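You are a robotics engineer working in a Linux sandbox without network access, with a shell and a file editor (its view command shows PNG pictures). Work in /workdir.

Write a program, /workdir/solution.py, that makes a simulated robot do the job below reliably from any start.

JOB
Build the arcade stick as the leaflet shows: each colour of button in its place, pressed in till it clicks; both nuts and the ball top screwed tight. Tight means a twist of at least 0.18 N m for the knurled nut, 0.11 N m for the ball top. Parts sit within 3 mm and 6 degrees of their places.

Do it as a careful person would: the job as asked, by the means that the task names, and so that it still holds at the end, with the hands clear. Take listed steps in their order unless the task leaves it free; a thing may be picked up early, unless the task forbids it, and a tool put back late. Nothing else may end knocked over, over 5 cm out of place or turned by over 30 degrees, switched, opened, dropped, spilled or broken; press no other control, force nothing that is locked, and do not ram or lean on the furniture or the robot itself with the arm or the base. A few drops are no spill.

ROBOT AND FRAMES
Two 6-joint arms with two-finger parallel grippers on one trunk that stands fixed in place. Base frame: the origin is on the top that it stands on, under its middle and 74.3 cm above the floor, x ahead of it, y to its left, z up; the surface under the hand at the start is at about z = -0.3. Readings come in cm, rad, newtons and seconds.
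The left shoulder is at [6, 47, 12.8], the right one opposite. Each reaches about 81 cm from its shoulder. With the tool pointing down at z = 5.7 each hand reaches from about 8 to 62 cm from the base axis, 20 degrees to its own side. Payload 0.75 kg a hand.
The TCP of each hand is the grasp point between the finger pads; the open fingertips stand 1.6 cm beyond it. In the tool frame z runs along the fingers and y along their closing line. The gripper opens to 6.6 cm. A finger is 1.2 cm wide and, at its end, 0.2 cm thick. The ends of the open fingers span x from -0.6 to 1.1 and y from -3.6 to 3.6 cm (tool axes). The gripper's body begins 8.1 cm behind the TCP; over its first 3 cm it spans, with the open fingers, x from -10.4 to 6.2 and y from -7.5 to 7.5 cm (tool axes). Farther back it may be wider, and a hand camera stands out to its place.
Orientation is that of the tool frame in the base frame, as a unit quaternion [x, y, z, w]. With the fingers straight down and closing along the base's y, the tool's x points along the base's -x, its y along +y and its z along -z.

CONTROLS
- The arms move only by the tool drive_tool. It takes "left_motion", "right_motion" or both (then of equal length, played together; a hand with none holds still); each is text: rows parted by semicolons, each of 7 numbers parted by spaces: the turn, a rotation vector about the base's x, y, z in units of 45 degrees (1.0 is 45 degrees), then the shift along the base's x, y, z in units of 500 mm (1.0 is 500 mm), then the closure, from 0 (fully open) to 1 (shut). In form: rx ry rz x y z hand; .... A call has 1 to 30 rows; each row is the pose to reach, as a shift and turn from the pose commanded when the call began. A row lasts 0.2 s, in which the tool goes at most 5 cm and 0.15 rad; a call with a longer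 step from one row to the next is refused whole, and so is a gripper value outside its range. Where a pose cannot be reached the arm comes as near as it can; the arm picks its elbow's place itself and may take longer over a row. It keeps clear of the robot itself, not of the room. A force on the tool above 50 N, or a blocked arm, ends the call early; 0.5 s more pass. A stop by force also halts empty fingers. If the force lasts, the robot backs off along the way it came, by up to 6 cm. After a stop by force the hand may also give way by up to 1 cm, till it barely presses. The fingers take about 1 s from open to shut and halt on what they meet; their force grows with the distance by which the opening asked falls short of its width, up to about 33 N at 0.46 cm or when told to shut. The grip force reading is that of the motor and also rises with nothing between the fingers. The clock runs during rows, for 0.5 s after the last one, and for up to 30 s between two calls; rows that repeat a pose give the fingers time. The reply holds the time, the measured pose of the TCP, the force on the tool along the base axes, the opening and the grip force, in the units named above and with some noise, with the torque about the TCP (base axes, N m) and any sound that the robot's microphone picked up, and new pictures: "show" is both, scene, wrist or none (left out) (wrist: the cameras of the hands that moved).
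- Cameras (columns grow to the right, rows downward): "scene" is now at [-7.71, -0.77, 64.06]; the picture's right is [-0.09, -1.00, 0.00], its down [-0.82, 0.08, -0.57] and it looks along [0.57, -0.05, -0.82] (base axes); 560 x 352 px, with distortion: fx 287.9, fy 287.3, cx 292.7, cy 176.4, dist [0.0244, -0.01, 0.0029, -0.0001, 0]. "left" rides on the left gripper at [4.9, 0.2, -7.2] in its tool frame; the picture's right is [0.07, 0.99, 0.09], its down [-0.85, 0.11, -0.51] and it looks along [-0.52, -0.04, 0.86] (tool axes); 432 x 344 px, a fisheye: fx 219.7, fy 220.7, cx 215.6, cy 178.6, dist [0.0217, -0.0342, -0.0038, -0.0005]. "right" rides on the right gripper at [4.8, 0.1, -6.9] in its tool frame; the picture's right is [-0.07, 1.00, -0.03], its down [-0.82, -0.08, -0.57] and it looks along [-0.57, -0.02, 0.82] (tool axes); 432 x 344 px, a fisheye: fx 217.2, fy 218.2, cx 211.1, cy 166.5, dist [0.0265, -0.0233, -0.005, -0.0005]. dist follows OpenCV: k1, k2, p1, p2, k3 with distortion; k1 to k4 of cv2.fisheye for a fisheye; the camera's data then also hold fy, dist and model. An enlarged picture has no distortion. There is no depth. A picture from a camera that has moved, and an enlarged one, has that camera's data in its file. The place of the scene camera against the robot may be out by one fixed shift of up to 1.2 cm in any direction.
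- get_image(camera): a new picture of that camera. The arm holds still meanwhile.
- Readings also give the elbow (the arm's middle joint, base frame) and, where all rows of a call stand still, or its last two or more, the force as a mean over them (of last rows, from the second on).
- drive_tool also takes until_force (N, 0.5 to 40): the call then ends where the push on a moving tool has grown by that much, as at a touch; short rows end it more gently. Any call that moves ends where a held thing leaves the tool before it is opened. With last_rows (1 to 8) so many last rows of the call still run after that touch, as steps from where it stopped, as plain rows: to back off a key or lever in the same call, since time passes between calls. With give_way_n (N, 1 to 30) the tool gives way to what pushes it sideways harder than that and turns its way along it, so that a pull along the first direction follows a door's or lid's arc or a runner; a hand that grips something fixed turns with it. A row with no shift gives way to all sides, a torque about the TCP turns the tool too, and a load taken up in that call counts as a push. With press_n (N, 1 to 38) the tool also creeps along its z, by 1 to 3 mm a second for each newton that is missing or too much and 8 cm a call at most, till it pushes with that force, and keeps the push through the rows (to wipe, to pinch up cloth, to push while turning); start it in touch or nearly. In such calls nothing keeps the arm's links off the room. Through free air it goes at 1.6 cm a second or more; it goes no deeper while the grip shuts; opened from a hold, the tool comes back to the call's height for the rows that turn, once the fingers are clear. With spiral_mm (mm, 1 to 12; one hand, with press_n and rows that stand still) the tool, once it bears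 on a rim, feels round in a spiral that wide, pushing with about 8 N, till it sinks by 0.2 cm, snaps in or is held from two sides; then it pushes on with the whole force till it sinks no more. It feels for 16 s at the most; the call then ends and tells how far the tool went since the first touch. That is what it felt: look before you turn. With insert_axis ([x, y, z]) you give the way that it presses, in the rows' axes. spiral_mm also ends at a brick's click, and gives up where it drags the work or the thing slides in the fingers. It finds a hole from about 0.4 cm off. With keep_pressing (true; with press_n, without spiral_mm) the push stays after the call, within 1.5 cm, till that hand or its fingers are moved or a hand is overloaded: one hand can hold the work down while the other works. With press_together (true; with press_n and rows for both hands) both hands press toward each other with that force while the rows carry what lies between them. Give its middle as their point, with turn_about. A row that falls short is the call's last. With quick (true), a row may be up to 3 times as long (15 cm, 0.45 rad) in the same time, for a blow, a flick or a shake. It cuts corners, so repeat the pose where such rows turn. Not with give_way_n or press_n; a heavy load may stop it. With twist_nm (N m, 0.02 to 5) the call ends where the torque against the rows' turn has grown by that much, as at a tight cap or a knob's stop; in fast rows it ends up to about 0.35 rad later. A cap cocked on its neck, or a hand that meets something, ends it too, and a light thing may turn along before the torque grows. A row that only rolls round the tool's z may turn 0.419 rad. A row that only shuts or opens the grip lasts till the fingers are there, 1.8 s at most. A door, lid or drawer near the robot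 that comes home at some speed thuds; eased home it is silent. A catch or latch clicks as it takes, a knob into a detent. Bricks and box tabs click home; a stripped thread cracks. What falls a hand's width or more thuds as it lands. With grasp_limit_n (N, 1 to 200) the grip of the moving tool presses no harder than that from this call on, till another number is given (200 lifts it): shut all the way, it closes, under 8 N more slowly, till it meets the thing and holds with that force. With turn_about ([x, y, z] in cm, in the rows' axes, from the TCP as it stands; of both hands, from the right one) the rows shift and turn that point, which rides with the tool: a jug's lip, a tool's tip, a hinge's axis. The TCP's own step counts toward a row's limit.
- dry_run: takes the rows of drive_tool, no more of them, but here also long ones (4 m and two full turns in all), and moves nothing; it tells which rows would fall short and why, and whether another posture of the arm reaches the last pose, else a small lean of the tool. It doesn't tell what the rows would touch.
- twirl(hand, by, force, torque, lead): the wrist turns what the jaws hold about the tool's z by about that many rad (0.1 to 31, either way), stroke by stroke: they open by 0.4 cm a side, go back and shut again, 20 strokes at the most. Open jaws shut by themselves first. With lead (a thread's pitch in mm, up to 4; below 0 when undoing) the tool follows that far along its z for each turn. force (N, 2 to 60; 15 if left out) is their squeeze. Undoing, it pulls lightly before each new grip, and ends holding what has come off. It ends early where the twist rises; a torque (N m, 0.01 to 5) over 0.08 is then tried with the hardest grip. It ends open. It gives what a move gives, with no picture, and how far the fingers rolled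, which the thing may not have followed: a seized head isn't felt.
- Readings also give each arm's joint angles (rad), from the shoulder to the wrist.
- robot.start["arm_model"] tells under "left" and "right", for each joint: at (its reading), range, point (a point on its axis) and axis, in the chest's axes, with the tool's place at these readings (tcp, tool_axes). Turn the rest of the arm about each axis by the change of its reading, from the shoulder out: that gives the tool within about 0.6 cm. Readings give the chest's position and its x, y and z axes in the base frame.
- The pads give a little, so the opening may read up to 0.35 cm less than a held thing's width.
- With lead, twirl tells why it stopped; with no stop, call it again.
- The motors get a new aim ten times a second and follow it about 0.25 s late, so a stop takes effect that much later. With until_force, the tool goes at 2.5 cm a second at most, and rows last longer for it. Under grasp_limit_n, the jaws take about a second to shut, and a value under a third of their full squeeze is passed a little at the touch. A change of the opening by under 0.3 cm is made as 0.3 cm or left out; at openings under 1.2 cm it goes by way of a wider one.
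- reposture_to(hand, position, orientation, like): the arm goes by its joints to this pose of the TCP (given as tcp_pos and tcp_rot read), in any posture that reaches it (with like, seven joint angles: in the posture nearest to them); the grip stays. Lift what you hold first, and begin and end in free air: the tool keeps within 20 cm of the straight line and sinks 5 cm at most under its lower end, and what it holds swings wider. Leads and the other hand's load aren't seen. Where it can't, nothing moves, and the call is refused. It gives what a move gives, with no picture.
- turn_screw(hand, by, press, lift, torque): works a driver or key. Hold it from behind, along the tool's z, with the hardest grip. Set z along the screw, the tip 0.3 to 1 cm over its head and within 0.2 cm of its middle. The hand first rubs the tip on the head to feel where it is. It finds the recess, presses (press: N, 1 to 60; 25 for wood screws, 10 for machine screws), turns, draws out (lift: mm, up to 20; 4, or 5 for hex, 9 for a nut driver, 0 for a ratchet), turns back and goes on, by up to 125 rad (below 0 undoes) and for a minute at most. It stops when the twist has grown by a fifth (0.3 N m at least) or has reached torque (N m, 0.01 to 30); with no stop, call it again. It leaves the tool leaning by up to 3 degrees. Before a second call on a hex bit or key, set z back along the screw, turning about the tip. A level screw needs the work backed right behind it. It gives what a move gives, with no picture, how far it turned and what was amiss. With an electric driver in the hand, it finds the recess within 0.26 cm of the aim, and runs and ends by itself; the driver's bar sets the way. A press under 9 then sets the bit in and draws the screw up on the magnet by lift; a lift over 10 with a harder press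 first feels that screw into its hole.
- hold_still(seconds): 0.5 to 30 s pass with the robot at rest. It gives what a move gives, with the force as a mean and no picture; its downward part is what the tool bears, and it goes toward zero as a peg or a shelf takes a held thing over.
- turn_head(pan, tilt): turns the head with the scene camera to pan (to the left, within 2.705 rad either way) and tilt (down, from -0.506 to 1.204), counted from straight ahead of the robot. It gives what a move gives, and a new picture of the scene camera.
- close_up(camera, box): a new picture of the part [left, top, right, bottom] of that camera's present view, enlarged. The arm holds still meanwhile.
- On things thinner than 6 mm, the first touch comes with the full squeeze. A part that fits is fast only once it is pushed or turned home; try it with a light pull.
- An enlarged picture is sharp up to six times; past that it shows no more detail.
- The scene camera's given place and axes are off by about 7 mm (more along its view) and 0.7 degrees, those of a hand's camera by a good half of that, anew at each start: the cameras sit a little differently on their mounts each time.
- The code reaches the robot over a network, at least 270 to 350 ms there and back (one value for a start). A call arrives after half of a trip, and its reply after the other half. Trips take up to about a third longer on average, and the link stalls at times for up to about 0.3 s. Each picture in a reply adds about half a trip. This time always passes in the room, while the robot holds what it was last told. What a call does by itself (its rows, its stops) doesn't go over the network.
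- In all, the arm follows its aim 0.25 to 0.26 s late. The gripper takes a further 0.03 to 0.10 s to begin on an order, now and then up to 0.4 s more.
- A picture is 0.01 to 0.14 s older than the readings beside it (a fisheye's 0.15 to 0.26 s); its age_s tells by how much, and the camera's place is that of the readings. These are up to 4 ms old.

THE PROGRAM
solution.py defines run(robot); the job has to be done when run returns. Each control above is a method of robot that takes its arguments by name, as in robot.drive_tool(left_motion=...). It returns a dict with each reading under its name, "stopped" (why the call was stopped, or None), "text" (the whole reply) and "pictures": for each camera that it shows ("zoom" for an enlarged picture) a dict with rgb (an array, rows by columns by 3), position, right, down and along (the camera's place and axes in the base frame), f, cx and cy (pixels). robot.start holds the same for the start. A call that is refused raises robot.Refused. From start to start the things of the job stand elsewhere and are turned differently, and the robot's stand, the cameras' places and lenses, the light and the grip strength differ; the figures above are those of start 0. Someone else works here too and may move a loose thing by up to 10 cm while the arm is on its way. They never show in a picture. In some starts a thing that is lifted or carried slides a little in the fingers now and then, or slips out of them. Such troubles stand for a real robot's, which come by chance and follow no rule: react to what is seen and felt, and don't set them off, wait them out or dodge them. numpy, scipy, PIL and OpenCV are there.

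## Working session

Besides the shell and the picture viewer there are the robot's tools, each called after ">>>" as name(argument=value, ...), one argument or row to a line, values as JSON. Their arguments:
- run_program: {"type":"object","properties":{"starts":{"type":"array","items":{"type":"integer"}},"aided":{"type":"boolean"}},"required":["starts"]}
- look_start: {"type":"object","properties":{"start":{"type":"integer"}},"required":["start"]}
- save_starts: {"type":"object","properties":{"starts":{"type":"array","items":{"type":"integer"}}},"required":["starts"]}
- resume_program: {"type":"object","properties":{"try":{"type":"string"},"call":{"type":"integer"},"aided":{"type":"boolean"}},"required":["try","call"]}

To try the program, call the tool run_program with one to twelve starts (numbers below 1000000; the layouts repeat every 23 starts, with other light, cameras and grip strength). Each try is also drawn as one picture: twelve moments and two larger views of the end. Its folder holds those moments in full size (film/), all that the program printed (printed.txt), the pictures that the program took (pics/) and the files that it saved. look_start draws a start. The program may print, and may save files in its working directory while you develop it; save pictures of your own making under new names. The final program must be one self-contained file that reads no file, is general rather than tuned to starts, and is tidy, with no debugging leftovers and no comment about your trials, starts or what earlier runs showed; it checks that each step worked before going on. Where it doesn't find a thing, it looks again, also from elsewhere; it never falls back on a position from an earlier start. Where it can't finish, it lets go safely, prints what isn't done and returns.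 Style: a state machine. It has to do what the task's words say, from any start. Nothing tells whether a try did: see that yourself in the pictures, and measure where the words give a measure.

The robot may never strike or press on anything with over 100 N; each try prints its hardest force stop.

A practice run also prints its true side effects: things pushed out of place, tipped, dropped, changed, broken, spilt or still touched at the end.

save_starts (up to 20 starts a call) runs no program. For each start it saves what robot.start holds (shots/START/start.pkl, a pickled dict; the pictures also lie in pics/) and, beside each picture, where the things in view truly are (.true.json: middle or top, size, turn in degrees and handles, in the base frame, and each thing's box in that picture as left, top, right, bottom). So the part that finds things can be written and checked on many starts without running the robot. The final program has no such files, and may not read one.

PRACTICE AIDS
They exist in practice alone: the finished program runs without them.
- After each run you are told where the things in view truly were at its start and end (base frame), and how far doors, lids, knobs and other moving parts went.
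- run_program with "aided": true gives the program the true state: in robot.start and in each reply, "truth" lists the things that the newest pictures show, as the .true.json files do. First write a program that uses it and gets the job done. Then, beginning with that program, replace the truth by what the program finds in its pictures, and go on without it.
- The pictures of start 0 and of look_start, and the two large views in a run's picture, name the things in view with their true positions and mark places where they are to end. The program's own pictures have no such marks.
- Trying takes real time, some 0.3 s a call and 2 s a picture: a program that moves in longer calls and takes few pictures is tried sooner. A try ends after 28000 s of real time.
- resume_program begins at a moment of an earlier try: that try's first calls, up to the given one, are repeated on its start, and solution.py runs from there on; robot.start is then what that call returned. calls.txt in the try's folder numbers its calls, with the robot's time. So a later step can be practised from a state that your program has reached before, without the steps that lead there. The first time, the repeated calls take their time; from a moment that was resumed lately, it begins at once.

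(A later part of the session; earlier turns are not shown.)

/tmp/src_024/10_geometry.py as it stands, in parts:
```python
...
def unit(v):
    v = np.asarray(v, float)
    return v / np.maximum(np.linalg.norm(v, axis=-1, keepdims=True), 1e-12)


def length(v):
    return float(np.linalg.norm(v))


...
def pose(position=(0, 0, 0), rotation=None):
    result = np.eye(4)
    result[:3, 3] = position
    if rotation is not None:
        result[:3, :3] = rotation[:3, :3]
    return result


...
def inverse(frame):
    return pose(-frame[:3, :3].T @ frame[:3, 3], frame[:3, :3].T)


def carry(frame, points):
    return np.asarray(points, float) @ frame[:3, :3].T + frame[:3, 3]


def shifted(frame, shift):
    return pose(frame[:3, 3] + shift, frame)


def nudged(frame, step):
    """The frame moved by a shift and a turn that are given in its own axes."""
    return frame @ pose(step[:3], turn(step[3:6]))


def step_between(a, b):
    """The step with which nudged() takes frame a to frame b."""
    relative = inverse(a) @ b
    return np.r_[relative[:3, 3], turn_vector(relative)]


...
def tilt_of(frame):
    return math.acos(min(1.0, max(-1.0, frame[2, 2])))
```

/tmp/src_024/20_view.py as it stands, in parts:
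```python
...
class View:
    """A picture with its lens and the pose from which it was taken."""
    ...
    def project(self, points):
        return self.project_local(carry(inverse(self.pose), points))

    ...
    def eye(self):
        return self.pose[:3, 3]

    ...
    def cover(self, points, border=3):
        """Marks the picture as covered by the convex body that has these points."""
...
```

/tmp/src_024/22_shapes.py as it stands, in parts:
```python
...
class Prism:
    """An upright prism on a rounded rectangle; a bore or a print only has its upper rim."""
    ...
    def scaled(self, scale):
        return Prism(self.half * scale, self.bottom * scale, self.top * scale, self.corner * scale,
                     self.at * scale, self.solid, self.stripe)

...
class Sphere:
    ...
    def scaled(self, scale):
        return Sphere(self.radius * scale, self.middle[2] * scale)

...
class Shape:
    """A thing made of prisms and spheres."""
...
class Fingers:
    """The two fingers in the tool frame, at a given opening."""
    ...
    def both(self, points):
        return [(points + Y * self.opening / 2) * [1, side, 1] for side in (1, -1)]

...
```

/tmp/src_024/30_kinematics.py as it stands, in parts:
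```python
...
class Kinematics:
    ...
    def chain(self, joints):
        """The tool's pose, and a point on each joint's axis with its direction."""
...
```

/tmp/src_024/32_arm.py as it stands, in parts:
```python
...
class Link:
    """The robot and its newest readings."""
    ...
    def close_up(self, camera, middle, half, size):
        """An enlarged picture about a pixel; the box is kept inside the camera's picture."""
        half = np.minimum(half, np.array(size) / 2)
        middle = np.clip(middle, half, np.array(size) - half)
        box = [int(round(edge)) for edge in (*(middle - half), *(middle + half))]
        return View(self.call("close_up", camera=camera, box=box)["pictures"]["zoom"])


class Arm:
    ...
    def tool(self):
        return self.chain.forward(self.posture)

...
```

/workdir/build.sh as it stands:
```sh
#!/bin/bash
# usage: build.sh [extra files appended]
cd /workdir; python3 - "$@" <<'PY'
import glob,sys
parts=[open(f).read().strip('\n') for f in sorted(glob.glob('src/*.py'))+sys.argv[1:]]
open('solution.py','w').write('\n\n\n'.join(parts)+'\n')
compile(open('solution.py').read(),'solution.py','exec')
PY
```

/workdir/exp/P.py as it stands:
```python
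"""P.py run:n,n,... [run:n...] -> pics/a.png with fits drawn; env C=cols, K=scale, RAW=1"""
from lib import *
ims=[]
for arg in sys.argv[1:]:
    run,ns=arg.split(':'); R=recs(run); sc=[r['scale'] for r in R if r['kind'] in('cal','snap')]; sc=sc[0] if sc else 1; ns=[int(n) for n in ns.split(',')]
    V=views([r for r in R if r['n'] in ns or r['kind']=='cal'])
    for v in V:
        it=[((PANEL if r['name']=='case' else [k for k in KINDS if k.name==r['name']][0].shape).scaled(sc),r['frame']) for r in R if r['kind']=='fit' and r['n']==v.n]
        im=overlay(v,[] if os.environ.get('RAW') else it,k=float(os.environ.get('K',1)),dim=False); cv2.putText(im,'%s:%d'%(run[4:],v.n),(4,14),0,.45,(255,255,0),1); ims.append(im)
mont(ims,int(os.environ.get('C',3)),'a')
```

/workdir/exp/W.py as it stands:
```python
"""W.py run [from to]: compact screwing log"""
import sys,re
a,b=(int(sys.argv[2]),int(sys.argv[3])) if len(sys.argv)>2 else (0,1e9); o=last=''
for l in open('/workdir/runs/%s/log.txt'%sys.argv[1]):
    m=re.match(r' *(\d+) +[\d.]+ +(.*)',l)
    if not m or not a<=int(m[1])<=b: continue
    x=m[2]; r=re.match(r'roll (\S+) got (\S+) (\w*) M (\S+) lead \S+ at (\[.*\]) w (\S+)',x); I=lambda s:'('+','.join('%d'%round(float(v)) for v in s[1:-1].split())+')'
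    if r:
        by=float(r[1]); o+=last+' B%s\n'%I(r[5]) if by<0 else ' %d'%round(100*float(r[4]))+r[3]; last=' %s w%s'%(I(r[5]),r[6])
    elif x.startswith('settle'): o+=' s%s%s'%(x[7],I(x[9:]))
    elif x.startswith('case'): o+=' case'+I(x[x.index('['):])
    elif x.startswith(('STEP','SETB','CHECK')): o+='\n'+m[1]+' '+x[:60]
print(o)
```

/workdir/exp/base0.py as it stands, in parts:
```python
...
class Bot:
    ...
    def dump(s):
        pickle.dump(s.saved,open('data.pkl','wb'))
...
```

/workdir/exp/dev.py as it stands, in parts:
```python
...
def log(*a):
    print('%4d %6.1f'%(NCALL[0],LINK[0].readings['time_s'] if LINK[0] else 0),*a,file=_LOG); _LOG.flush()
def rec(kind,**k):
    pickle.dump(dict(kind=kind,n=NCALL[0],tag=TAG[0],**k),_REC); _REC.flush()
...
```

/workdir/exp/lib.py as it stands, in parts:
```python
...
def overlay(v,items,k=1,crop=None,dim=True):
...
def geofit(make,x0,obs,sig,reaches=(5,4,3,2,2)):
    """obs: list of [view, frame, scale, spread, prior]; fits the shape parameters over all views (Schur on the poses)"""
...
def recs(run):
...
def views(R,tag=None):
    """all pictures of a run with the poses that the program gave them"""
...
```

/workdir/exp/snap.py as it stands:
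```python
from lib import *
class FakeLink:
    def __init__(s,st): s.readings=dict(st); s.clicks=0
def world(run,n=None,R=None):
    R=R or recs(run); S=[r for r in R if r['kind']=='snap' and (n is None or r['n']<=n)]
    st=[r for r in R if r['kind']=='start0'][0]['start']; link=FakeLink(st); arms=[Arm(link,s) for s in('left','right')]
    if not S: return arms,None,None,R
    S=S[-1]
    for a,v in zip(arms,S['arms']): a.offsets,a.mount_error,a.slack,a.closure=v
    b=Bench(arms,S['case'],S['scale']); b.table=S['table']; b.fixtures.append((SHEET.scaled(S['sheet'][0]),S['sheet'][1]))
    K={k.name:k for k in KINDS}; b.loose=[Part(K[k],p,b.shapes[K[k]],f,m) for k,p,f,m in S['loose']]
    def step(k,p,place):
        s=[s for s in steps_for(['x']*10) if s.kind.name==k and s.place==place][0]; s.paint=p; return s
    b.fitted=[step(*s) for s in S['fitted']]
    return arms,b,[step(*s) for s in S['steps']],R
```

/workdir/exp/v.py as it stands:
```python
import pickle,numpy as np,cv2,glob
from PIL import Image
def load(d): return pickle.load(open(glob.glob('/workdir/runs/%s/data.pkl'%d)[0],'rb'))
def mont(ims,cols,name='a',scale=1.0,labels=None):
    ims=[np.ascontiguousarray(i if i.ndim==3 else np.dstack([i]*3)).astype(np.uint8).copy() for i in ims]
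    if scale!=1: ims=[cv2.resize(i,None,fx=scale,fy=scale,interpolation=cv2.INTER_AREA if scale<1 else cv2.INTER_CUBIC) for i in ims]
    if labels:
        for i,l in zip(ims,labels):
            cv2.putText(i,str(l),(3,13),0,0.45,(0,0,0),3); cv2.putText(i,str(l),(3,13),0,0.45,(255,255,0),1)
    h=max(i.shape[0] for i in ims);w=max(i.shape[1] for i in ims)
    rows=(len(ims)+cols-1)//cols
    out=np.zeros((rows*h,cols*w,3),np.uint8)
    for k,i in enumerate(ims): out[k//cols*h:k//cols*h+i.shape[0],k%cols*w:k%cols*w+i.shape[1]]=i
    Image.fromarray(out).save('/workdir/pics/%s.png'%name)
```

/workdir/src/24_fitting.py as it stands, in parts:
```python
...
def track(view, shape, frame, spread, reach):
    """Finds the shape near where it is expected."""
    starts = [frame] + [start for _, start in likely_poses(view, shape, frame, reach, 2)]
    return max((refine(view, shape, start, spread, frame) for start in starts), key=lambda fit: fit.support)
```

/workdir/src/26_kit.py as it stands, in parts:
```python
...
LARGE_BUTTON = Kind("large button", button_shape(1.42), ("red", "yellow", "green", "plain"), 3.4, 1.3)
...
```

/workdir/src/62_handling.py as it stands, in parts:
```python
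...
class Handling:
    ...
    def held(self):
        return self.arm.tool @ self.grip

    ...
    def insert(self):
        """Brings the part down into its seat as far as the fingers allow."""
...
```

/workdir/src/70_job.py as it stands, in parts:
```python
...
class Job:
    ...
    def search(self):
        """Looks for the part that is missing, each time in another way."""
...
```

```bash
cd /workdir; python3 exp/W.py 025_start0 470 900 | cut -c1-230 | head -40
```

```text
 s1(0,0,1)
476 STEP mounting plate right cost 2.3 lean -0.00  r 59 52 s3(0,0,2) s1(-1,0,-2) case(0,0,1,0,0,0) s1(0,0,-1) s2(0,0,-1) case(0,0,-1,0,0,0) case(0,0,0,0,0,0)
506 CHECK 0.01 panel z 5.10 TRUE [-0.6 0.2] z [5.1, 5.6] tilt 0
507 STEP knurled nut left cost 6.6 lean -0.00 RELAY r 27 46 s1(0,0,0) s1(0,0,1) s1(1,1,0)
520 STEP knurled nut right cost 2.6 lean -0.00  r 57 48 s1(0,1,1) s4(1,3,6) case(0,0,0,0,0,0) s1(1,0,1) case(0,0,0,0,0,0) -37 case(0,0,0,0,0,0)
550 CHECK 0.84 panel z 5.16 TRUE [-0.3 0.3] z [6.4, 7.8] tilt 0 case(0,0,0,0,0,0) s1(-1,0,0) -5 -48 -44 -37 -41 -46 -41 -35 -36 -5 0 -1 (1,0,11) w2.44 B(-11,18,18)
 s8(1,0,2) s4(7,-11,-2) s4(8,-18,-5) s4(18,-28,-4)
597 SETBACK screw the fingers get no hold on the knurled nut case(10,12,0,0,0,-4)
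603 CHECK 0.22 panel z 5.10 TRUE [0.4 0.2] z [6.3, 7.8] tilt 0 case(0,0,0,0,0,0) s1(1,0,0) -3 -7 -7 -9 -2 -5 2 -8 -4 -1 -6 -7 (1,0,9) w2.39 B(-21,31,8)
 s8(2,-3,-1) s4(7,-9,-2) s4(10,-16,-2) s4(12,-18,2)
650 SETBACK screw the fingers get no hold on the knurled nut case(-10,31,0,0,0,-10)
656 CHECK 0.74 panel z 5.13 TRUE [-0.2 -0.6] z [6.3, 7.8] tilt 0 case(1,0,0,0,0,0) s1(0,1,0) -4 -9 -5 -9 -4 1 -4 0 -6 -8 -5 -6 (1,0,10) w2.47 B(-8,20,10)
 s8(0,-2,-2) s4(6,-10,-4) s4(8,-13,2) s4(9,-20,0)
703 SETBACK screw the fingers get no hold on the knurled nut case(5,14,0,0,0,-4)
709 CHECK 0.51 panel z 5.11 TRUE [0.8 -0.0] z [6.3, 7.8] tilt 0 case(1,0,0,0,0,0) s1(0,1,0) -3 -4 -6 -5 -5 -6 -5 -5 -6 -9 -6 -9 (0,-1,10) w2.39 B(-9,20,14)
 s8(-3,-10,-3) s4(-1,-11,-3) s4(4,-21,-6) s4(6,-27,-6)
756 SETBACK screw the fingers get no hold on the knurled nut case(9,13,0,0,0,-4)
762 CHECK None panel z 5.06  case(0,0,0,0,0,0)
765 CHECK None panel z 5.06  case(0,-1,0,0,0,0)
768 CHECK None panel z 5.10 
768 SETBACK check the knurled nut is not in its seat
778 STEP knurled nut left cost 7.5 lean -0.00 RELAY r 17 53 s2(1,0,0) s2(0,0,0) s1(1,1,0)
793 STEP knurled nut right cost 2.6 lean -0.00  r 53 38 s1(0,0,0) s1(1,0,0) case(-1,0,0,0,0,0) s1(0,0,1) case(0,0,0,0,0,0) -29 case(0,0,0,0,0,0)
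821 CHECK 0.77 panel z 5.12 TRUE [0.1 0.9] z [6.4, 7.8] tilt 0 case(1,0,0,0,0,0) s1(0,-1,0) -4 -2 -6 -3 -1 -4 -7 -8 -1 -3 -1 0 (1,0,10) w2.39 B(-9,18,7)

846 SETBACK screw something is in the hand's way case(-13,8,0,0,0,-2)
853 CHECK 0.69 panel z 5.07 TRUE [-0.5 -0.2] z [6.3, 7.7] tilt 0 case(1,0,0,0,0,0) s1(-1,0,-1) -9 -11 -8 -14 -6 -6 -12 -8 -9 -8 -16 -10 (-1,-1,8) w2.39 B(-9,19,7)
 s8(-4,-1,-4) s4(4,-12,-5) s4(5,-16,-6) s4(11,-24,2)
900 SETBACK screw the fingers get no hold on the knurled nut
```

```bash
cd /workdir/exp; cat > g35.py <<'E'
"""insertion statistics: depth error of the last sight, stalls, release depth"""
from snap import *
for d in sorted(glob.glob('../runs/%s_*'%sys.argv[1]),key=lambda d:int(d.split('start')[1])):
    run=d.split('/')[-1]; arms,b,st,R=world(run)
    if b is None: continue
    T=[t for r in R if r['kind']=='call' and r.get('truth') for t in r['truth'] if 'case' in t['name']][0]; lo,hi=T['foot_top_z']; s=(hi-lo)/7; pz=lo+5.2*s
    out=[]; cur=None
    for l in open(d+'/log.txt'):
        if ' STEP ' in l: cur=dict(k=l.split()[3:6],z=[],e=9,sup=0)
        m=re.search(r' held ([\d.]+)',l)
        if m: cur['sup']=float(m[1])
        m=re.search(r'sight miss.* z (\S+) TRUE .*? z \[(\S+),',l)
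        if m: cur['e']=float(m[1])*b.scale-(float(m[2])-pz)
        m=re.search(r'sink .* z (\S+) F',l)
        if m: cur['z'].append(float(m[1]))
        m=re.search(r'release .* z (\S+)',l)
        if m and 'button' in cur['k']:
            z=cur['z']; stall=[q for p,q in zip(z,z[1:]) if q>p-.08]
            out.append('%d/%d%s%s'%(round(10*cur['e']),cur['sup']*10,'S%d@%d'%(len(stall),round(10*stall[0])) if stall else '','R%d'%round(10*float(m[1])) if float(m[1])>-.95 else ''))
    print(run[9:],'sc %.3f/%.3f pz %.2f'%(b.scale,s,[r for r in R if r['kind']=='cal'][0]['case'][2,3]-pz),*out)
print([a.chain.axes[5]@a.chain.tool[:3,2] for a in arms],[a.chain.limits[5] for a in arms])
E
python3 g35.py 025; python3 P.py 025_start14:202,206,218
```

```text
0 sc 1.043/1.043 pz 0.05 90/6 90/5 90/6 -1/7 -1/7 -1/7 -1/6 -2/7S3@-2 -1/7 -1/7
3 sc 1.011/1.014 pz 0.22 90/6S1@0 90/5R-6 -1/6 -2/7 -2/6S1@-2R-6 -1/7S1@-1R-8 -2/6 -1/7S4@2R-5
6 sc 1.000/1.000 pz -0.11 90/6R-9 90/6S2@-3R-3 0/6 -1/7 -2/7 -1/6 -1/7 -1/7 -1/6 90/7S2@-2
8 sc 1.038/1.043 pz 0.09 90/8 90/6 90/7 0/6S1@-3 -1/6 -1/7 0/7 -1/7 0/6 -1/6
12 sc 0.961/0.957 pz 0.11 90/5R-8
13 sc 1.041/1.043 pz 0.21 -3/5 90/6S1@-4R-9 90/7S2@-4R-7 -2/8 -2/7R-9 -1/7S2@-1R-8 -3/5 0/8 -1/6 -1/6
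14 sc 0.970/0.971 pz 0.02 90/4 90/5 -1/7 -1/5S4@-3R-4
15 sc 1.000/1.014 pz 0.10 90/5 90/5 90/6 -1/5 -2/4 -1/5S1@0 -1/6 0/6 -1/6 0/4S1@-4
16 sc 1.071/1.071 pz 0.13 90/8 90/6S1@-3 90/6 -1/8 0/7 -1/7 -1/6 -1/8R-8 -1/7 -1/7
17 sc 0.990/0.986 pz 0.02 90/6S1@-4 90/6 -2/7 0/7 -1/7S2@-4 -1/7 -1/6S1@-2 -1/5S1@-4 -1/7 -2/6
18 sc 0.936/0.943 pz 0.01 90/5 90/5 -3/4S1@-3R-6 -2/6 0/4 -1/6 -3/7R-9 0/8S1@-1 -2/5S1@-4R-9 90/5
19 sc 0.965/0.971 pz -0.09 90/6S4@-2R-9 90/5 -1/8 -1/8S1@-1 0/8R-8 -1/5R-8 -2/6 -1/6 -2/6R-5
[np.float64(-0.9999996777572948), np.float64(0.9999996819379898)] [array([-3.05,  3.05]), array([-3.05,  3.05])]
```

View /workdir/pics/a.png

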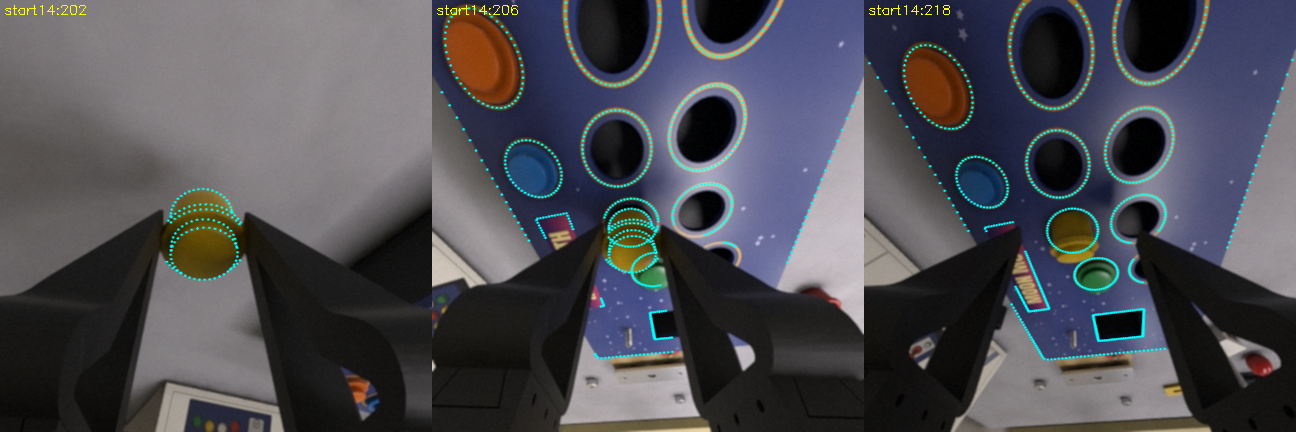

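```bash
cd /workdir/exp; cat > g36.py <<'E'
"""true lateral error of the last sight, in tool axes (mm), against the part's final true place"""
from lib import *
from collections import defaultdict
A=defaultdict(list)
for d in sorted(sum((glob.glob('../runs/%s_*'%a) for a in sys.argv[1:]),[])):
    run=d.split('/')[-1]; R=recs(run); C={r['n']:r for r in R if r['kind']=='call'}; V={r['n']:r for r in R if r['kind']=='view'}; out=[]
    TT=[r for r in R if r['kind']=='call' and r.get('truth')]
    for l in open(d+'/log.txt'):
        if ' STEP ' in l: name=l.split(' cost')[0].split()[-2]; z=[]; big='small' not in l
        m=re.search(r'^ *(\d+).*sight miss \[(.*?)\]',l)
        if m: n=int(m[1]); miss=np.array(m[2].split(),float)[:2]; z=[]
        m=re.search(r'sink .* z (\S+) F',l)
        if m: z.append(float(m[1]))
        if ' release ' in l and big:
            e=int(l.split()[0]); tool=V[n]['tool']
            def me(r,p): 
                c=[t for t in r['truth'] if t['name'].endswith(name) and length((t['centre']-p)[:2])<3.0]; k=[t for t in r['truth'] if 'case' in t['name']]
                return (np.array(c[0]['centre']),np.array(k[0]['centre'])) if c and k else None
            a=me(C[n],tool[:3,3])
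            if a is None: continue
            later=[me(r,a[0]) for r in TT if e+(9 if name=='button' else 100 if name in('nut','top') else 2)<r['n']<e+(70 if name=='button' else 220)]; later=[x for x in later if x is not None]
            if not later: continue
            b=later[0]; err=miss-10*((b[0]-b[1])-(a[0]-a[1]))[:2]
            if length(b[1]-a[1])>.25: continue
            e2=np.array([err@unit(tool[:2,0]),err@unit(tool[:2,1])]); A[name].append(e2)
            if name=='button': out.append('%.0f,%.0f%s'%(*e2,'*'*sum(q>p-.08 for p,q in zip(z,z[1:]))))
    print(run[4:],' '.join(out).replace('-0','0'))
for k,v in A.items(): print(k,len(v),np.mean(v,0),np.std(v,0))
E
python3 g36.py 025
```

```text
start0 1,-1 1,-1 1,0 0,0 1,0*** 1,-1 0,0
start12 
start13 2,1 0,1 0,0** 2,0 0,-1 1,1 1,0
start14 0,0 3,0****
start15 1,0 1,0 0,0* 1,0 1,0 0,0 0,0*
start16 0,-1 1,0 1,0 0,0 0,0 0,0 0,0
start17 1,0 -1,0 1,0** 0,0 1,1* 0,0* 0,0 0,0
start18 2,0* 1,0 1,0 1,0 3,-1 0,0* 3,0*
start19 0,0 0,-1* 1,-1 1,-1 3,1 3,-1 2,0
start3 3,0 1,0 2,0* 1,0* 3,1 1,1****
start6 0,-1 1,0 0,1 1,0 0,0 0,0 1,1
start8 2,1* 1,0 1,0 1,2 0,1 0,-1 1,-1
button 72 [0.89 0.05] [0.91 0.54]
unit 8 [-0.43  0.66] [0.75 0.51]
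gate 8 [-0.18  0.01] [0.52 0.46]
plate 8 [-0.55 -0.55] [0.41 0.45]
nut 12 [0.57 0.18] [0.97 1.17]
washer 7 [0.3  0.18] [0.97 0.89]
sleeve 7 [-0.19 -0.33] [0.98 0.38]
top 5 [-0.27  0.04] [0.96 1.27]
```

```bash
cd /workdir/exp; cat Q.py; for s in 3 18 19 14; do echo start$s; grep -E "STEP|hover|held" ../runs/025_start$s/log.txt | awk '/STEP/{k=($5=="large"); c=0} k&&!/STEP/{c++; if(c<=2) printf "%s %s %s %s %s %s %s %s |", (c==1?"\n"$1:$1),$4,$5,$6,$7,$8,$9,"" }' | head -9 | cut -c1-100; echo; done
```

```text
"""Q.py run:n,n -> crops about the held/hover fit"""
from lib import *
ims=[]
for arg in sys.argv[1:]:
    run,ns=arg.split(':'); R=recs(run); sc=[r['scale'] for r in R if r['kind'] in('cal','snap')][0]; ns=[int(n) for n in ns.split(',')]
    for v in views([r for r in R if r['n'] in ns or r['kind']=='cal']):
        it=[([k for k in KINDS if k.name==r['name']][0].shape.scaled(sc),r['frame']) for r in R if r['kind']=='fit' and r['n']==v.n and r['name']!='case']
        im=overlay(v,it,k=3,dim=False,crop=int(os.environ.get('S',330))); cv2.putText(im,'%s:%d'%(run[4:],v.n),(4,14),0,.45,(255,255,0),1); ims.append(im)
mont(ims,int(os.environ.get('C',3)),'a')
start3

155 0.80 [-0.8 3.0 -0.6 -0.5 0.6  |160 0.62 [4.3 0.3 -2.2 0.8 -1.5  |
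182 0.70 [-0.2 0.9 -0.2 0.1 -0.3  |187 0.70 [2.2 0.4 -1.4 0.6 -1.4  |
212 0.72 [-2.2 3.2 0.8 0.2 -0.5  |218 0.70 [0.9 -0.2 -4.2 -0.7 -0.4  |
256 0.77 [-2.0 3.8 2.2 -0.4 -1.0  |261 0.65 [1.6 0.3 -2.2 0.4 0.3  |
283 0.78 [1.1 2.6 -0.2 -0.4 0.1  |288 0.57 [3.5 -0.2 -2.2 -0.1 0.1  |
310 0.72 [-3.3 -3.2 2.0 -0.5 -0.5  |
317 0.81 [0.7 0.1 -1.8 -0.2 -0.7  |324 0.75 [1.9 0.2 -2.6 0.7 -0.7  |

start18

147 0.56 [7.8 1.7 2.3 0.6 -0.5  |152 0.58 [2.9 0.4 -0.8 0.2 -0.2  |
177 0.69 [5.4 0.5 2.6 -0.1 -0.6  |184 0.61 [1.5 0.2 -1.5 -0.4 0.4  |
211 0.78 [7.9 -0.6 -0.4 -0.1 -0.1  |216 0.65 [0.7 0.2 -1.7 -0.6 -1.4  |
237 0.70 [5.8 7.3 0.9 0.1 -0.8  |242 0.64 [1.0 0.3 -0.3 -0.7 -1.2  |
263 0.58 [7.9 0.1 1.4 0.3 -0.4  |270 0.62 [1.8 0.4 -3.8 -0.2 0.3  |
299 0.80 [-2.0 2.7 2.5 0.1 -0.7  |304 0.80 [0.3 0.3 -1.5 -0.3 0.0  |
331 0.69 [6.4 1.7 3.3 -0.2 -0.3  |336 0.67 [3.5 0.3 0.6 0.2 0.5  |
360 0.65 [6.6 7.8 -0.2 0.4 -0.3  |365 0.53 [0.1 0.3 -1.0 -0.7 1.0  |

start19

153 0.80 [1.5 -1.3 2.9 0.3 -0.9  |158 0.82 [0.1 0.3 0.1 -0.2 0.0  |
180 0.78 [1.5 -0.5 1.0 0.2 -1.0  |185 0.86 [-0.4 0.2 -0.5 -0.4 0.1  |
210 0.86 [-1.9 -0.2 3.5 0.2 -0.7  |218 0.84 [0.4 -0.2 1.4 -0.7 -0.2  |
245 0.71 [3.0 -0.0 -2.8 -0.3 -0.7  |252 0.65 [3.5 -0.3 -3.7 -0.7 -0.3  |
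271 0.73 [3.7 0.2 -2.0 0.2 0.0  |276 0.63 [1.2 -0.6 -1.0 -0.7 -1.1  |
285 0.76 [1.2 -1.3 -0.2 -0.1 -0.9  |291 0.72 [2.1 0.5 0.2 0.0 0.6  |
318 0.65 [1.7 2.3 -1.2 0.1 0.0  |323 0.58 [4.8 -0.5 -1.7 -0.5 -2.3  |
348 None       |

start14

167 0.79 [2.4 -0.8 0.1 0.1 -0.8  |172 0.73 [0.1 -0.0 -1.1 -0.1 0.1  |
197 0.70 [-3.3 0.7 -0.8 -0.2 -0.8  |202 0.64 [3.2 -0.3 -4.2 -0.6 -1.8  |
239 0.78 [1.5 5.4 2.6 0.3 -0.8  |244 0.67 [1.9 -0.0 -1.5 -0.1 -1.1  |
283 0.71 [-12.3 0.7 -3.1 -0.1 -0.6  |
287 0.73 [1.9 0.0 -2.7 0.1 -0.3  |292 0.67 [2.5 -0.4 -2.2 -0.5 -0.5  |
```

```bash
cd /workdir/exp; python3 Q.py 025_start3:155,160 025_start19:318,323 025_start14:197,202
```

```text
(no output)
```

View /workdir/pics/a.png

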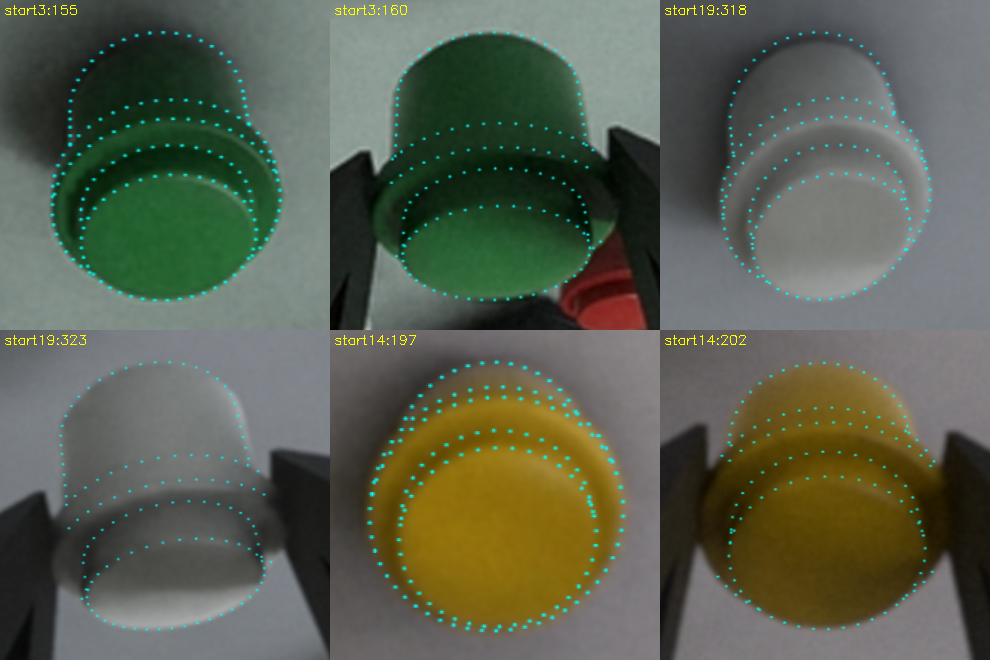

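```bash
cd /workdir; grep -E "held" runs/025_start13/log.txt | sed -n 7,9p; grep -E "held" runs/025_start6/log.txt | sed -n 4,5p; cat > exp/e16.py <<'E'
def run(robot):
    from PIL import Image
    s=min(('left','right'),key=lambda s:robot.start[s+'_tcp_pos'][2]); link=Link(robot); rec('start0',start=dict(robot.start))
    p=View(robot.get_image(camera=s)['pictures'][s]); tool=pose(robot.start[s+'_tcp_pos'],Rotation.from_quat(robot.start[s+'_tcp_rot']).as_matrix())
    link.close_up(s,p.project(carry(tool,[0,0,1.4])),np.array([58,58]),(432,344))
E
./build.sh exp/dev.py exp/e16.py
```

```text
 160  319.5   held 0.57 [4.2 -0.0 -2.7 0.2 1.0 0.0] open 3.37/3.54
 162  326.5   held 0.73 [-0.1 0.0 -0.1 -0.0 -0.1 0.0] open 3.37/3.54
 168  337.9   held 0.77 [-0.0 0.1 -0.0 -0.0 -0.0 0.0] open 3.37/3.54
 119  234.3   held 0.71 [2.0 0.8 -1.2 -0.0 0.2 0.0] open 2.65/2.80
 122  242.8   held 0.66 [-0.0 -0.1 -0.0 0.0 0.0 -0.0] open 2.65/2.80
```

>>> resume_program(
  try="025_start13",
  call=160,
  aided=true,
)

```text
start 13: the program ran to its end; ended at 321 s after 2 calls; force stops 0; side effects: as button is still touched; picture: runs/026_start13/film.png
truly, at the start (base frame, cm): arcade stick case middle [34.3, 9.4, 3.0], turned -101.0 degrees; joystick unit middle [13.1, 14.9, 3.7], turned 25.0 degrees; square gate middle [32.8, 53.7, -0.2], turned 151.0 degrees; mounting plate middle [42.9, 39.5, 1.3], turned -101.0 degrees; dust washer middle [37.2, 31.8, 1.0], turned -101.0 degrees; shaft sleeve middle [41.8, 47.9, 0.9], turned 103.0 degrees; knurled nut middle [14.8, 27.8, 0.1], turned 175.0 degrees; knurled nut middle [31.3, 43.0, 0.1], turned 110.0 degrees; ball top middle [24.5, 52.3, 1.0], turned -178.0 degrees; large arcade button middle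 [25.8, -19.3, 0.9], turned 153.0 degrees; large arcade button middle [32.5, -20.2, 0.9], turned 26.0 degrees; large arcade button middle [7.4, -14.7, 0.9], turned 36.0 degrees; large arcade button middle [15.0, 5.2, 0.9], turned 52.0 degrees; large arcade button middle [14.3, -1.9, 0.9], turned -78.0 degrees; large arcade button middle [25.1, -11.1, 0.9], turned -85.0 degrees; large arcade button middle [46.7, -16.3, 0.9], turned 100.0 degrees
truly, at the end (base frame, cm): arcade stick case middle [34.3, 9.4, 3.0], turned -101.0 degrees; joystick unit middle [13.1, 14.9, 3.7], turned 25.0 degrees; square gate middle [32.8, 53.7, -0.2], turned 151.0 degrees; mounting plate middle [42.9, 39.5, 1.3], turned -101.0 degrees; dust washer middle [37.2, 31.8, 1.0], turned -101.0 degrees; shaft sleeve middle [41.8, 47.9, 0.9], turned 103.0 degrees; knurled nut middle [14.8, 27.8, 0.1], turned 175.0 degrees; knurled nut middle [31.3, 43.0, 0.1], turned 110.0 degrees; ball top middle [24.5, 52.3, 1.0], turned -178.0 degrees; large arcade button middle [20.7, -16.1, 0.9], turned 153.0 degrees; large arcade button middle [32.5, -20.2, 0.9], turned 26.0 degrees; large arcade button middle [7.4, -14.7, 0.9], turned 36.0 degrees; large arcade button middle [15.0, 5.2, 0.9], turned 52.0 degrees; large arcade button middle [14.3, -1.9, 0.9], turned -78.0 degrees; large arcade button middle [25.1, -11.1, 0.9], turned -85.0 degrees; large arcade button middle [46.7, -16.3, 0.9], turned 100.0 degrees
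```

```bash
cd /workdir/exp; cat > /tmp/t.py <<'E'
import sys; sys.path.insert(0,'/workdir/exp')
from lib import *
R=recs('026_start13'); v=views(R)[-1]
R0=recs('025_start13'); v0=views([r for r in R0 if r['n']==160])[0]; fr=[r['frame'] for r in R0 if r['kind']=='fit' and r['n']==160][0]; sc=[r['scale'] for r in R0 if r['kind']=='cal'][0]
v.pose=v0.pose@inverse(v0.told)@v.told
print([ (t['centre'],t['foot_top_z'],t.get('tilt'),t.get('size')) for t in v.r['truth'] if 'button' in t['name'] and t['centre'][2]>2], fr[:3,3], tilt_of(fr)*57)
v.rgb=255*(np.clip(v.rgb/v.rgb.max(),0,1))**.6
mont([overlay(v,[],k=1.3,dim=False),overlay(v,[(LARGE_BUTTON.shape.scaled(sc),fr)],k=1.3,dim=False)],2,'a')
E
python3 /tmp/t.py
```

```text
[] [ 42.8  -35.31   3.1 ] 0.640705535007363
```

View /workdir/pics/a.png

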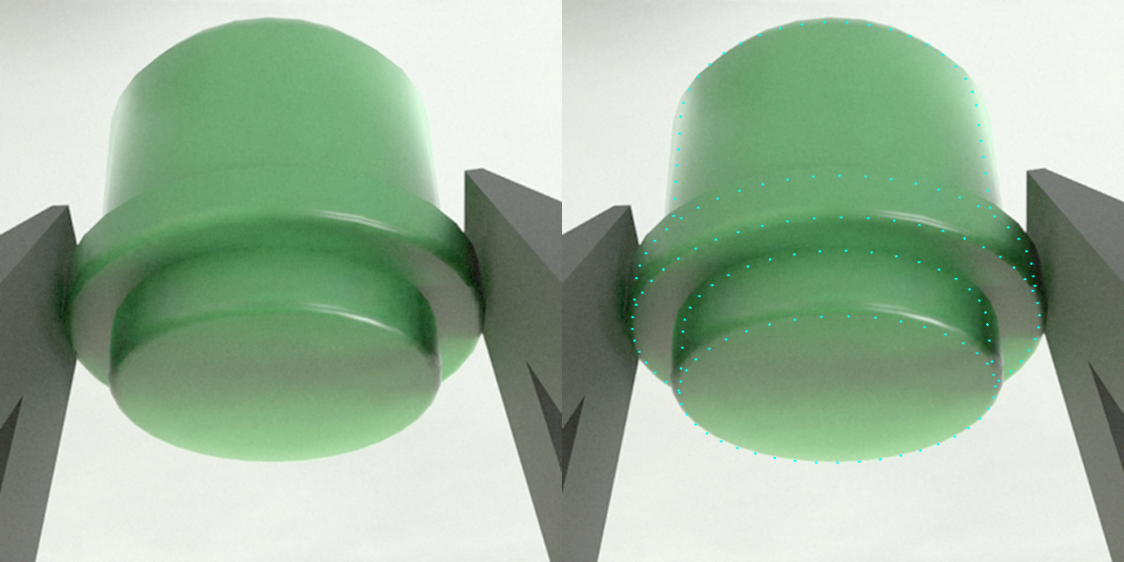

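```bash
cd /workdir/exp; cat > g37.py <<'E'
"""dataset of held buttons: take picture, prior pose, true pose (from g36's error)"""
from lib import *
D=[]
for d in sorted(glob.glob('../runs/025_*')):
    run=d.split('/')[-1]; R=recs(run); C={r['n']:r for r in R if r['kind']=='call'}; V={r['n']:r for r in R if r['kind']=='view'}; H={r['n']:r['frame'] for r in R if r['kind']=='fit' and r['what']=='held'}
    TT=[r for r in R if r['kind']=='call' and r.get('truth')]; sc=[r['scale'] for r in R if r['kind']=='cal'][0]
    for l in open(d+'/log.txt'):
        if ' STEP ' in l: name=l.split(' cost')[0].split()[-2]; big='small' not in l; first=None
        m=re.search(r'^ *(\d+).* held \S+ \[(.*?)\]',l)
        if m and first is None: first=int(m[1]); st=np.array(m[2].split(),float)/[10,10,10,57,57,57]
        m=re.search(r'^ *(\d+).*sight miss \[(.*?)\]',l)
        if m: n=int(m[1]); miss=np.array(m[2].split(),float)[:2]
        if ' release ' in l and name=='button':
            e=int(l.split()[0]); tool=V[n]['tool']; true=None; tilt=None
            def me(r,p): 
                c=[t for t in r['truth'] if t['name'].endswith(name) and length((t['centre']-p)[:2])<3.0]; k=[t for t in r['truth'] if 'case' in t['name']]
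                return (np.array(c[0]['centre']),np.array(k[0]['centre']),c[0].get('tilt')) if c and k else None
            a=me(C[n],tool[:3,3]) if big else None
            later=[x for x in (me(r,a[0]) for r in TT if e+9<r['n']<e+70) if x is not None] if a else []
            if later and length(later[0][1]-a[1])<.25 and not later[0][2]:
                b=later[0]; err=miss/10-((b[0]-b[1])-(a[0]-a[1]))[:2]; tilt=a[2]
                v=V[n]; ray=H[n][:3,3]-v['pose'][:3,3]; ex=unit(tool[:2,0])
                true=V[first]['tool']@inverse(tool)@shifted(H[n],ray*(err@ex)/(ray[:2]@ex))
            D.append(dict(run=run,n=first,v=views([r for r in R if r['n']==first])[0],prior=H[first]@inverse(nudged(np.eye(4),st)),old=H[first],true=true,sc=sc,big=big,tilt=tilt))
def pack(v): return dict(pic=dict(v.r['pics']['zoom'],rgb=v.rgb.astype('u1')),pose=v.pose,tool=v.tool,opening=v.opening)
for x in D: x['v']=pack(x['v'])
pickle.dump(D,open('/tmp/held.pkl','wb')); print(len(D),sum(x['true'] is not None for x in D),[x['tilt'] for x in D if x['true'] is not None])
R=recs('026_start13'); v=views(R)[-1]; x=[x for x in D if x['run']=='025_start13' and x['n']==160][0]; v0=View(x['v']['pic']); v.pose=x['v']['pose']@inverse(v0.told)@v.told
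mk=lambda p:Shape(Prism(p[0],p[1],2.0),Prism(1.7,2.0,p[2]),Prism(p[3],p[2],p[4]))
fr=shifted(x['old'],(v.eye-x['old'][:3,3])*.035); o=[[v,fr,x['sc'],(.5,.5,.5,.03,.03,1e-4),fr]]
print(geofit(mk,[1.44,.2,2.37,1.3,2.92],o,.1,reaches=(12,10,8,6,5,4,3,3)),step_between(x['old'],o[0][1]),x['true'] is not None and step_between(x['old'],x['true']))
E
python3 g37.py; cat > g38.py <<'E'
from lib import *
D=pickle.load(open('/tmp/held.pkl','rb'))
for x in D:
    p=x['v']; v=x['v']=View(p['pic']); v.pose=p['pose']; v.tool=p['tool']; v.opening=p['opening']
def score(tag,mk,spread=(0.2,0.1,0.15,0.015,0.02,1e-4),border=3,wider=0,post=None):
    E=[];S=[];Q=[]
    for x in D:
        v=x['v']; v.clear[:]=1
        for f in Fingers(v.opening+wider).both(Fingers.BODY): v.cover(carry(v.tool,f),border)
        sh=mk(0 if x['big'] else -.3).scaled(x['sc']); f=track(v,sh,x['prior'],spread,0.6); fr=f.frame if post is None else post(x,v,sh,f)
        S.append(f.support); ex=unit(v.tool[:2,0])
        if x['true'] is not None: E.append((x['true']-fr)[:2,3]@ex*10)
        elif not x['big']: Q.append((fr-x['prior'])[2,3]*10)
    E=np.array(E); print(tag,'bias %.2f sd %.2f max %.1f %.1f sup %.2f min %.2f | small dz %.1f+-%.1f'%(E.mean(),E.std(),E.min(),E.max(),np.mean(S),min(S),np.mean(Q),np.std(Q)),flush=True); return E
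M=lambda rb,z1,zf,rc,zc,rf=1.7:(lambda d:Shape(Prism(rb+d,z1,2.0),Prism(rf+d,2.0,zf),Prism(rc+d,zf,zc)))
if __name__=='__main__':
    score('old',M(1.42,.1,2.38,1.27,2.95,1.69))
    score('prior',M(1.42,.1,2.38,1.27,2.95,1.69),post=lambda x,v,sh,f:x['prior'])
    score('new',M(1.44,.2,2.37,1.3,2.92))
E
python3 g38.py
```

```text
102 71 [1, 1, 2, 1, 1, 1, 2, 1, 1, 0, 0, 2, 1, 1, 1, 2, 2, 1, 2, 1, 2, 2, 1, 1, 1, 2, 0, 1, 1, 1, 1, 1, 1, 1, 1, 1, 1, 1, 1, 2, 2, 0, 1, 1, 1, 2, 2, 1, 1, 2, 1, 1, 1, 1, 1, 1, 2, 1, 1, 0, 1, 1, 1, 1, 1, 2, 1, 1, 1, 1, 1]
(array([1.44, 0.27, 2.46, 1.33, 2.97]), array([0.01, 0.01, 0.01, 0.02, 0.01])) [-0.14  0.03 -0.01  0.01  0.   -0.  ] False
old bias 0.97 sd 0.91 max -0.8 3.8 sup 0.72 min 0.51 | small dz -2.0+-0.9
prior bias -0.54 sd 0.83 max -2.5 2.0 sup 0.72 min 0.51 | small dz 0.0+-0.0
new bias 0.71 sd 0.67 max -0.6 2.7 sup 0.73 min 0.51 | small dz -2.1+-0.9
```

```bash
cd /workdir/exp; cat > /tmp/t.py <<'E'
import sys; sys.path.insert(0,'/workdir/exp')
from g38 import *
A=M(1.44,.21,2.4,1.33,2.91)
score('A',A)
score('A wider',A,border=1,wider=.25)
score('A tilt',A,spread=(0.2,0.1,0.15,0.015,0.04,1e-4))
score('A z.07',A,spread=(0.2,0.1,0.07,0.015,0.02,1e-4))
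score('A z.04',A,spread=(0.2,0.1,0.04,0.015,0.02,1e-4))
score('B',M(1.42,.21,2.4,1.30,2.89))
score('C',M(1.42,.25,2.36,1.31,2.87))
score('D',M(1.40,.21,2.36,1.30,2.87,1.67))
def half(x,v,sh,f):
    s=carry(f.frame,Z*1.5)-v.eye; return shifted(f.frame,s/s[2]*(x['prior']-f.frame)[2,3]*.4)
score('A half',A,post=half)
E
python3 /tmp/t.py
```

```text
A bias 0.75 sd 0.64 max -0.7 2.6 sup 0.67 min 0.52 | small dz -2.4+-1.1
A wider bias 0.76 sd 0.65 max -0.6 2.7 sup 0.67 min 0.53 | small dz -2.4+-1.1
A tilt bias 0.72 sd 0.64 max -0.7 2.6 sup 0.67 min 0.51 | small dz -2.6+-1.0
A z.07 bias 0.56 sd 0.61 max -0.7 2.3 sup 0.65 min 0.46 | small dz -1.4+-0.7
A z.04 bias 0.21 sd 0.71 max -1.1 2.5 sup 0.60 min 0.38 | small dz -0.3+-0.4
B bias 0.21 sd 0.58 max -1.0 1.8 sup 0.74 min 0.59 | small dz -1.7+-0.9
C bias -0.14 sd 0.52 max -1.3 1.0 sup 0.71 min 0.54 | small dz -1.3+-0.9
D bias -0.36 sd 0.58 max -1.6 1.3 sup 0.69 min 0.54 | small dz -0.5+-1.0
A half bias 0.22 sd 0.67 max -0.8 2.6 sup 0.67 min 0.52 | small dz -1.4+-0.7
```

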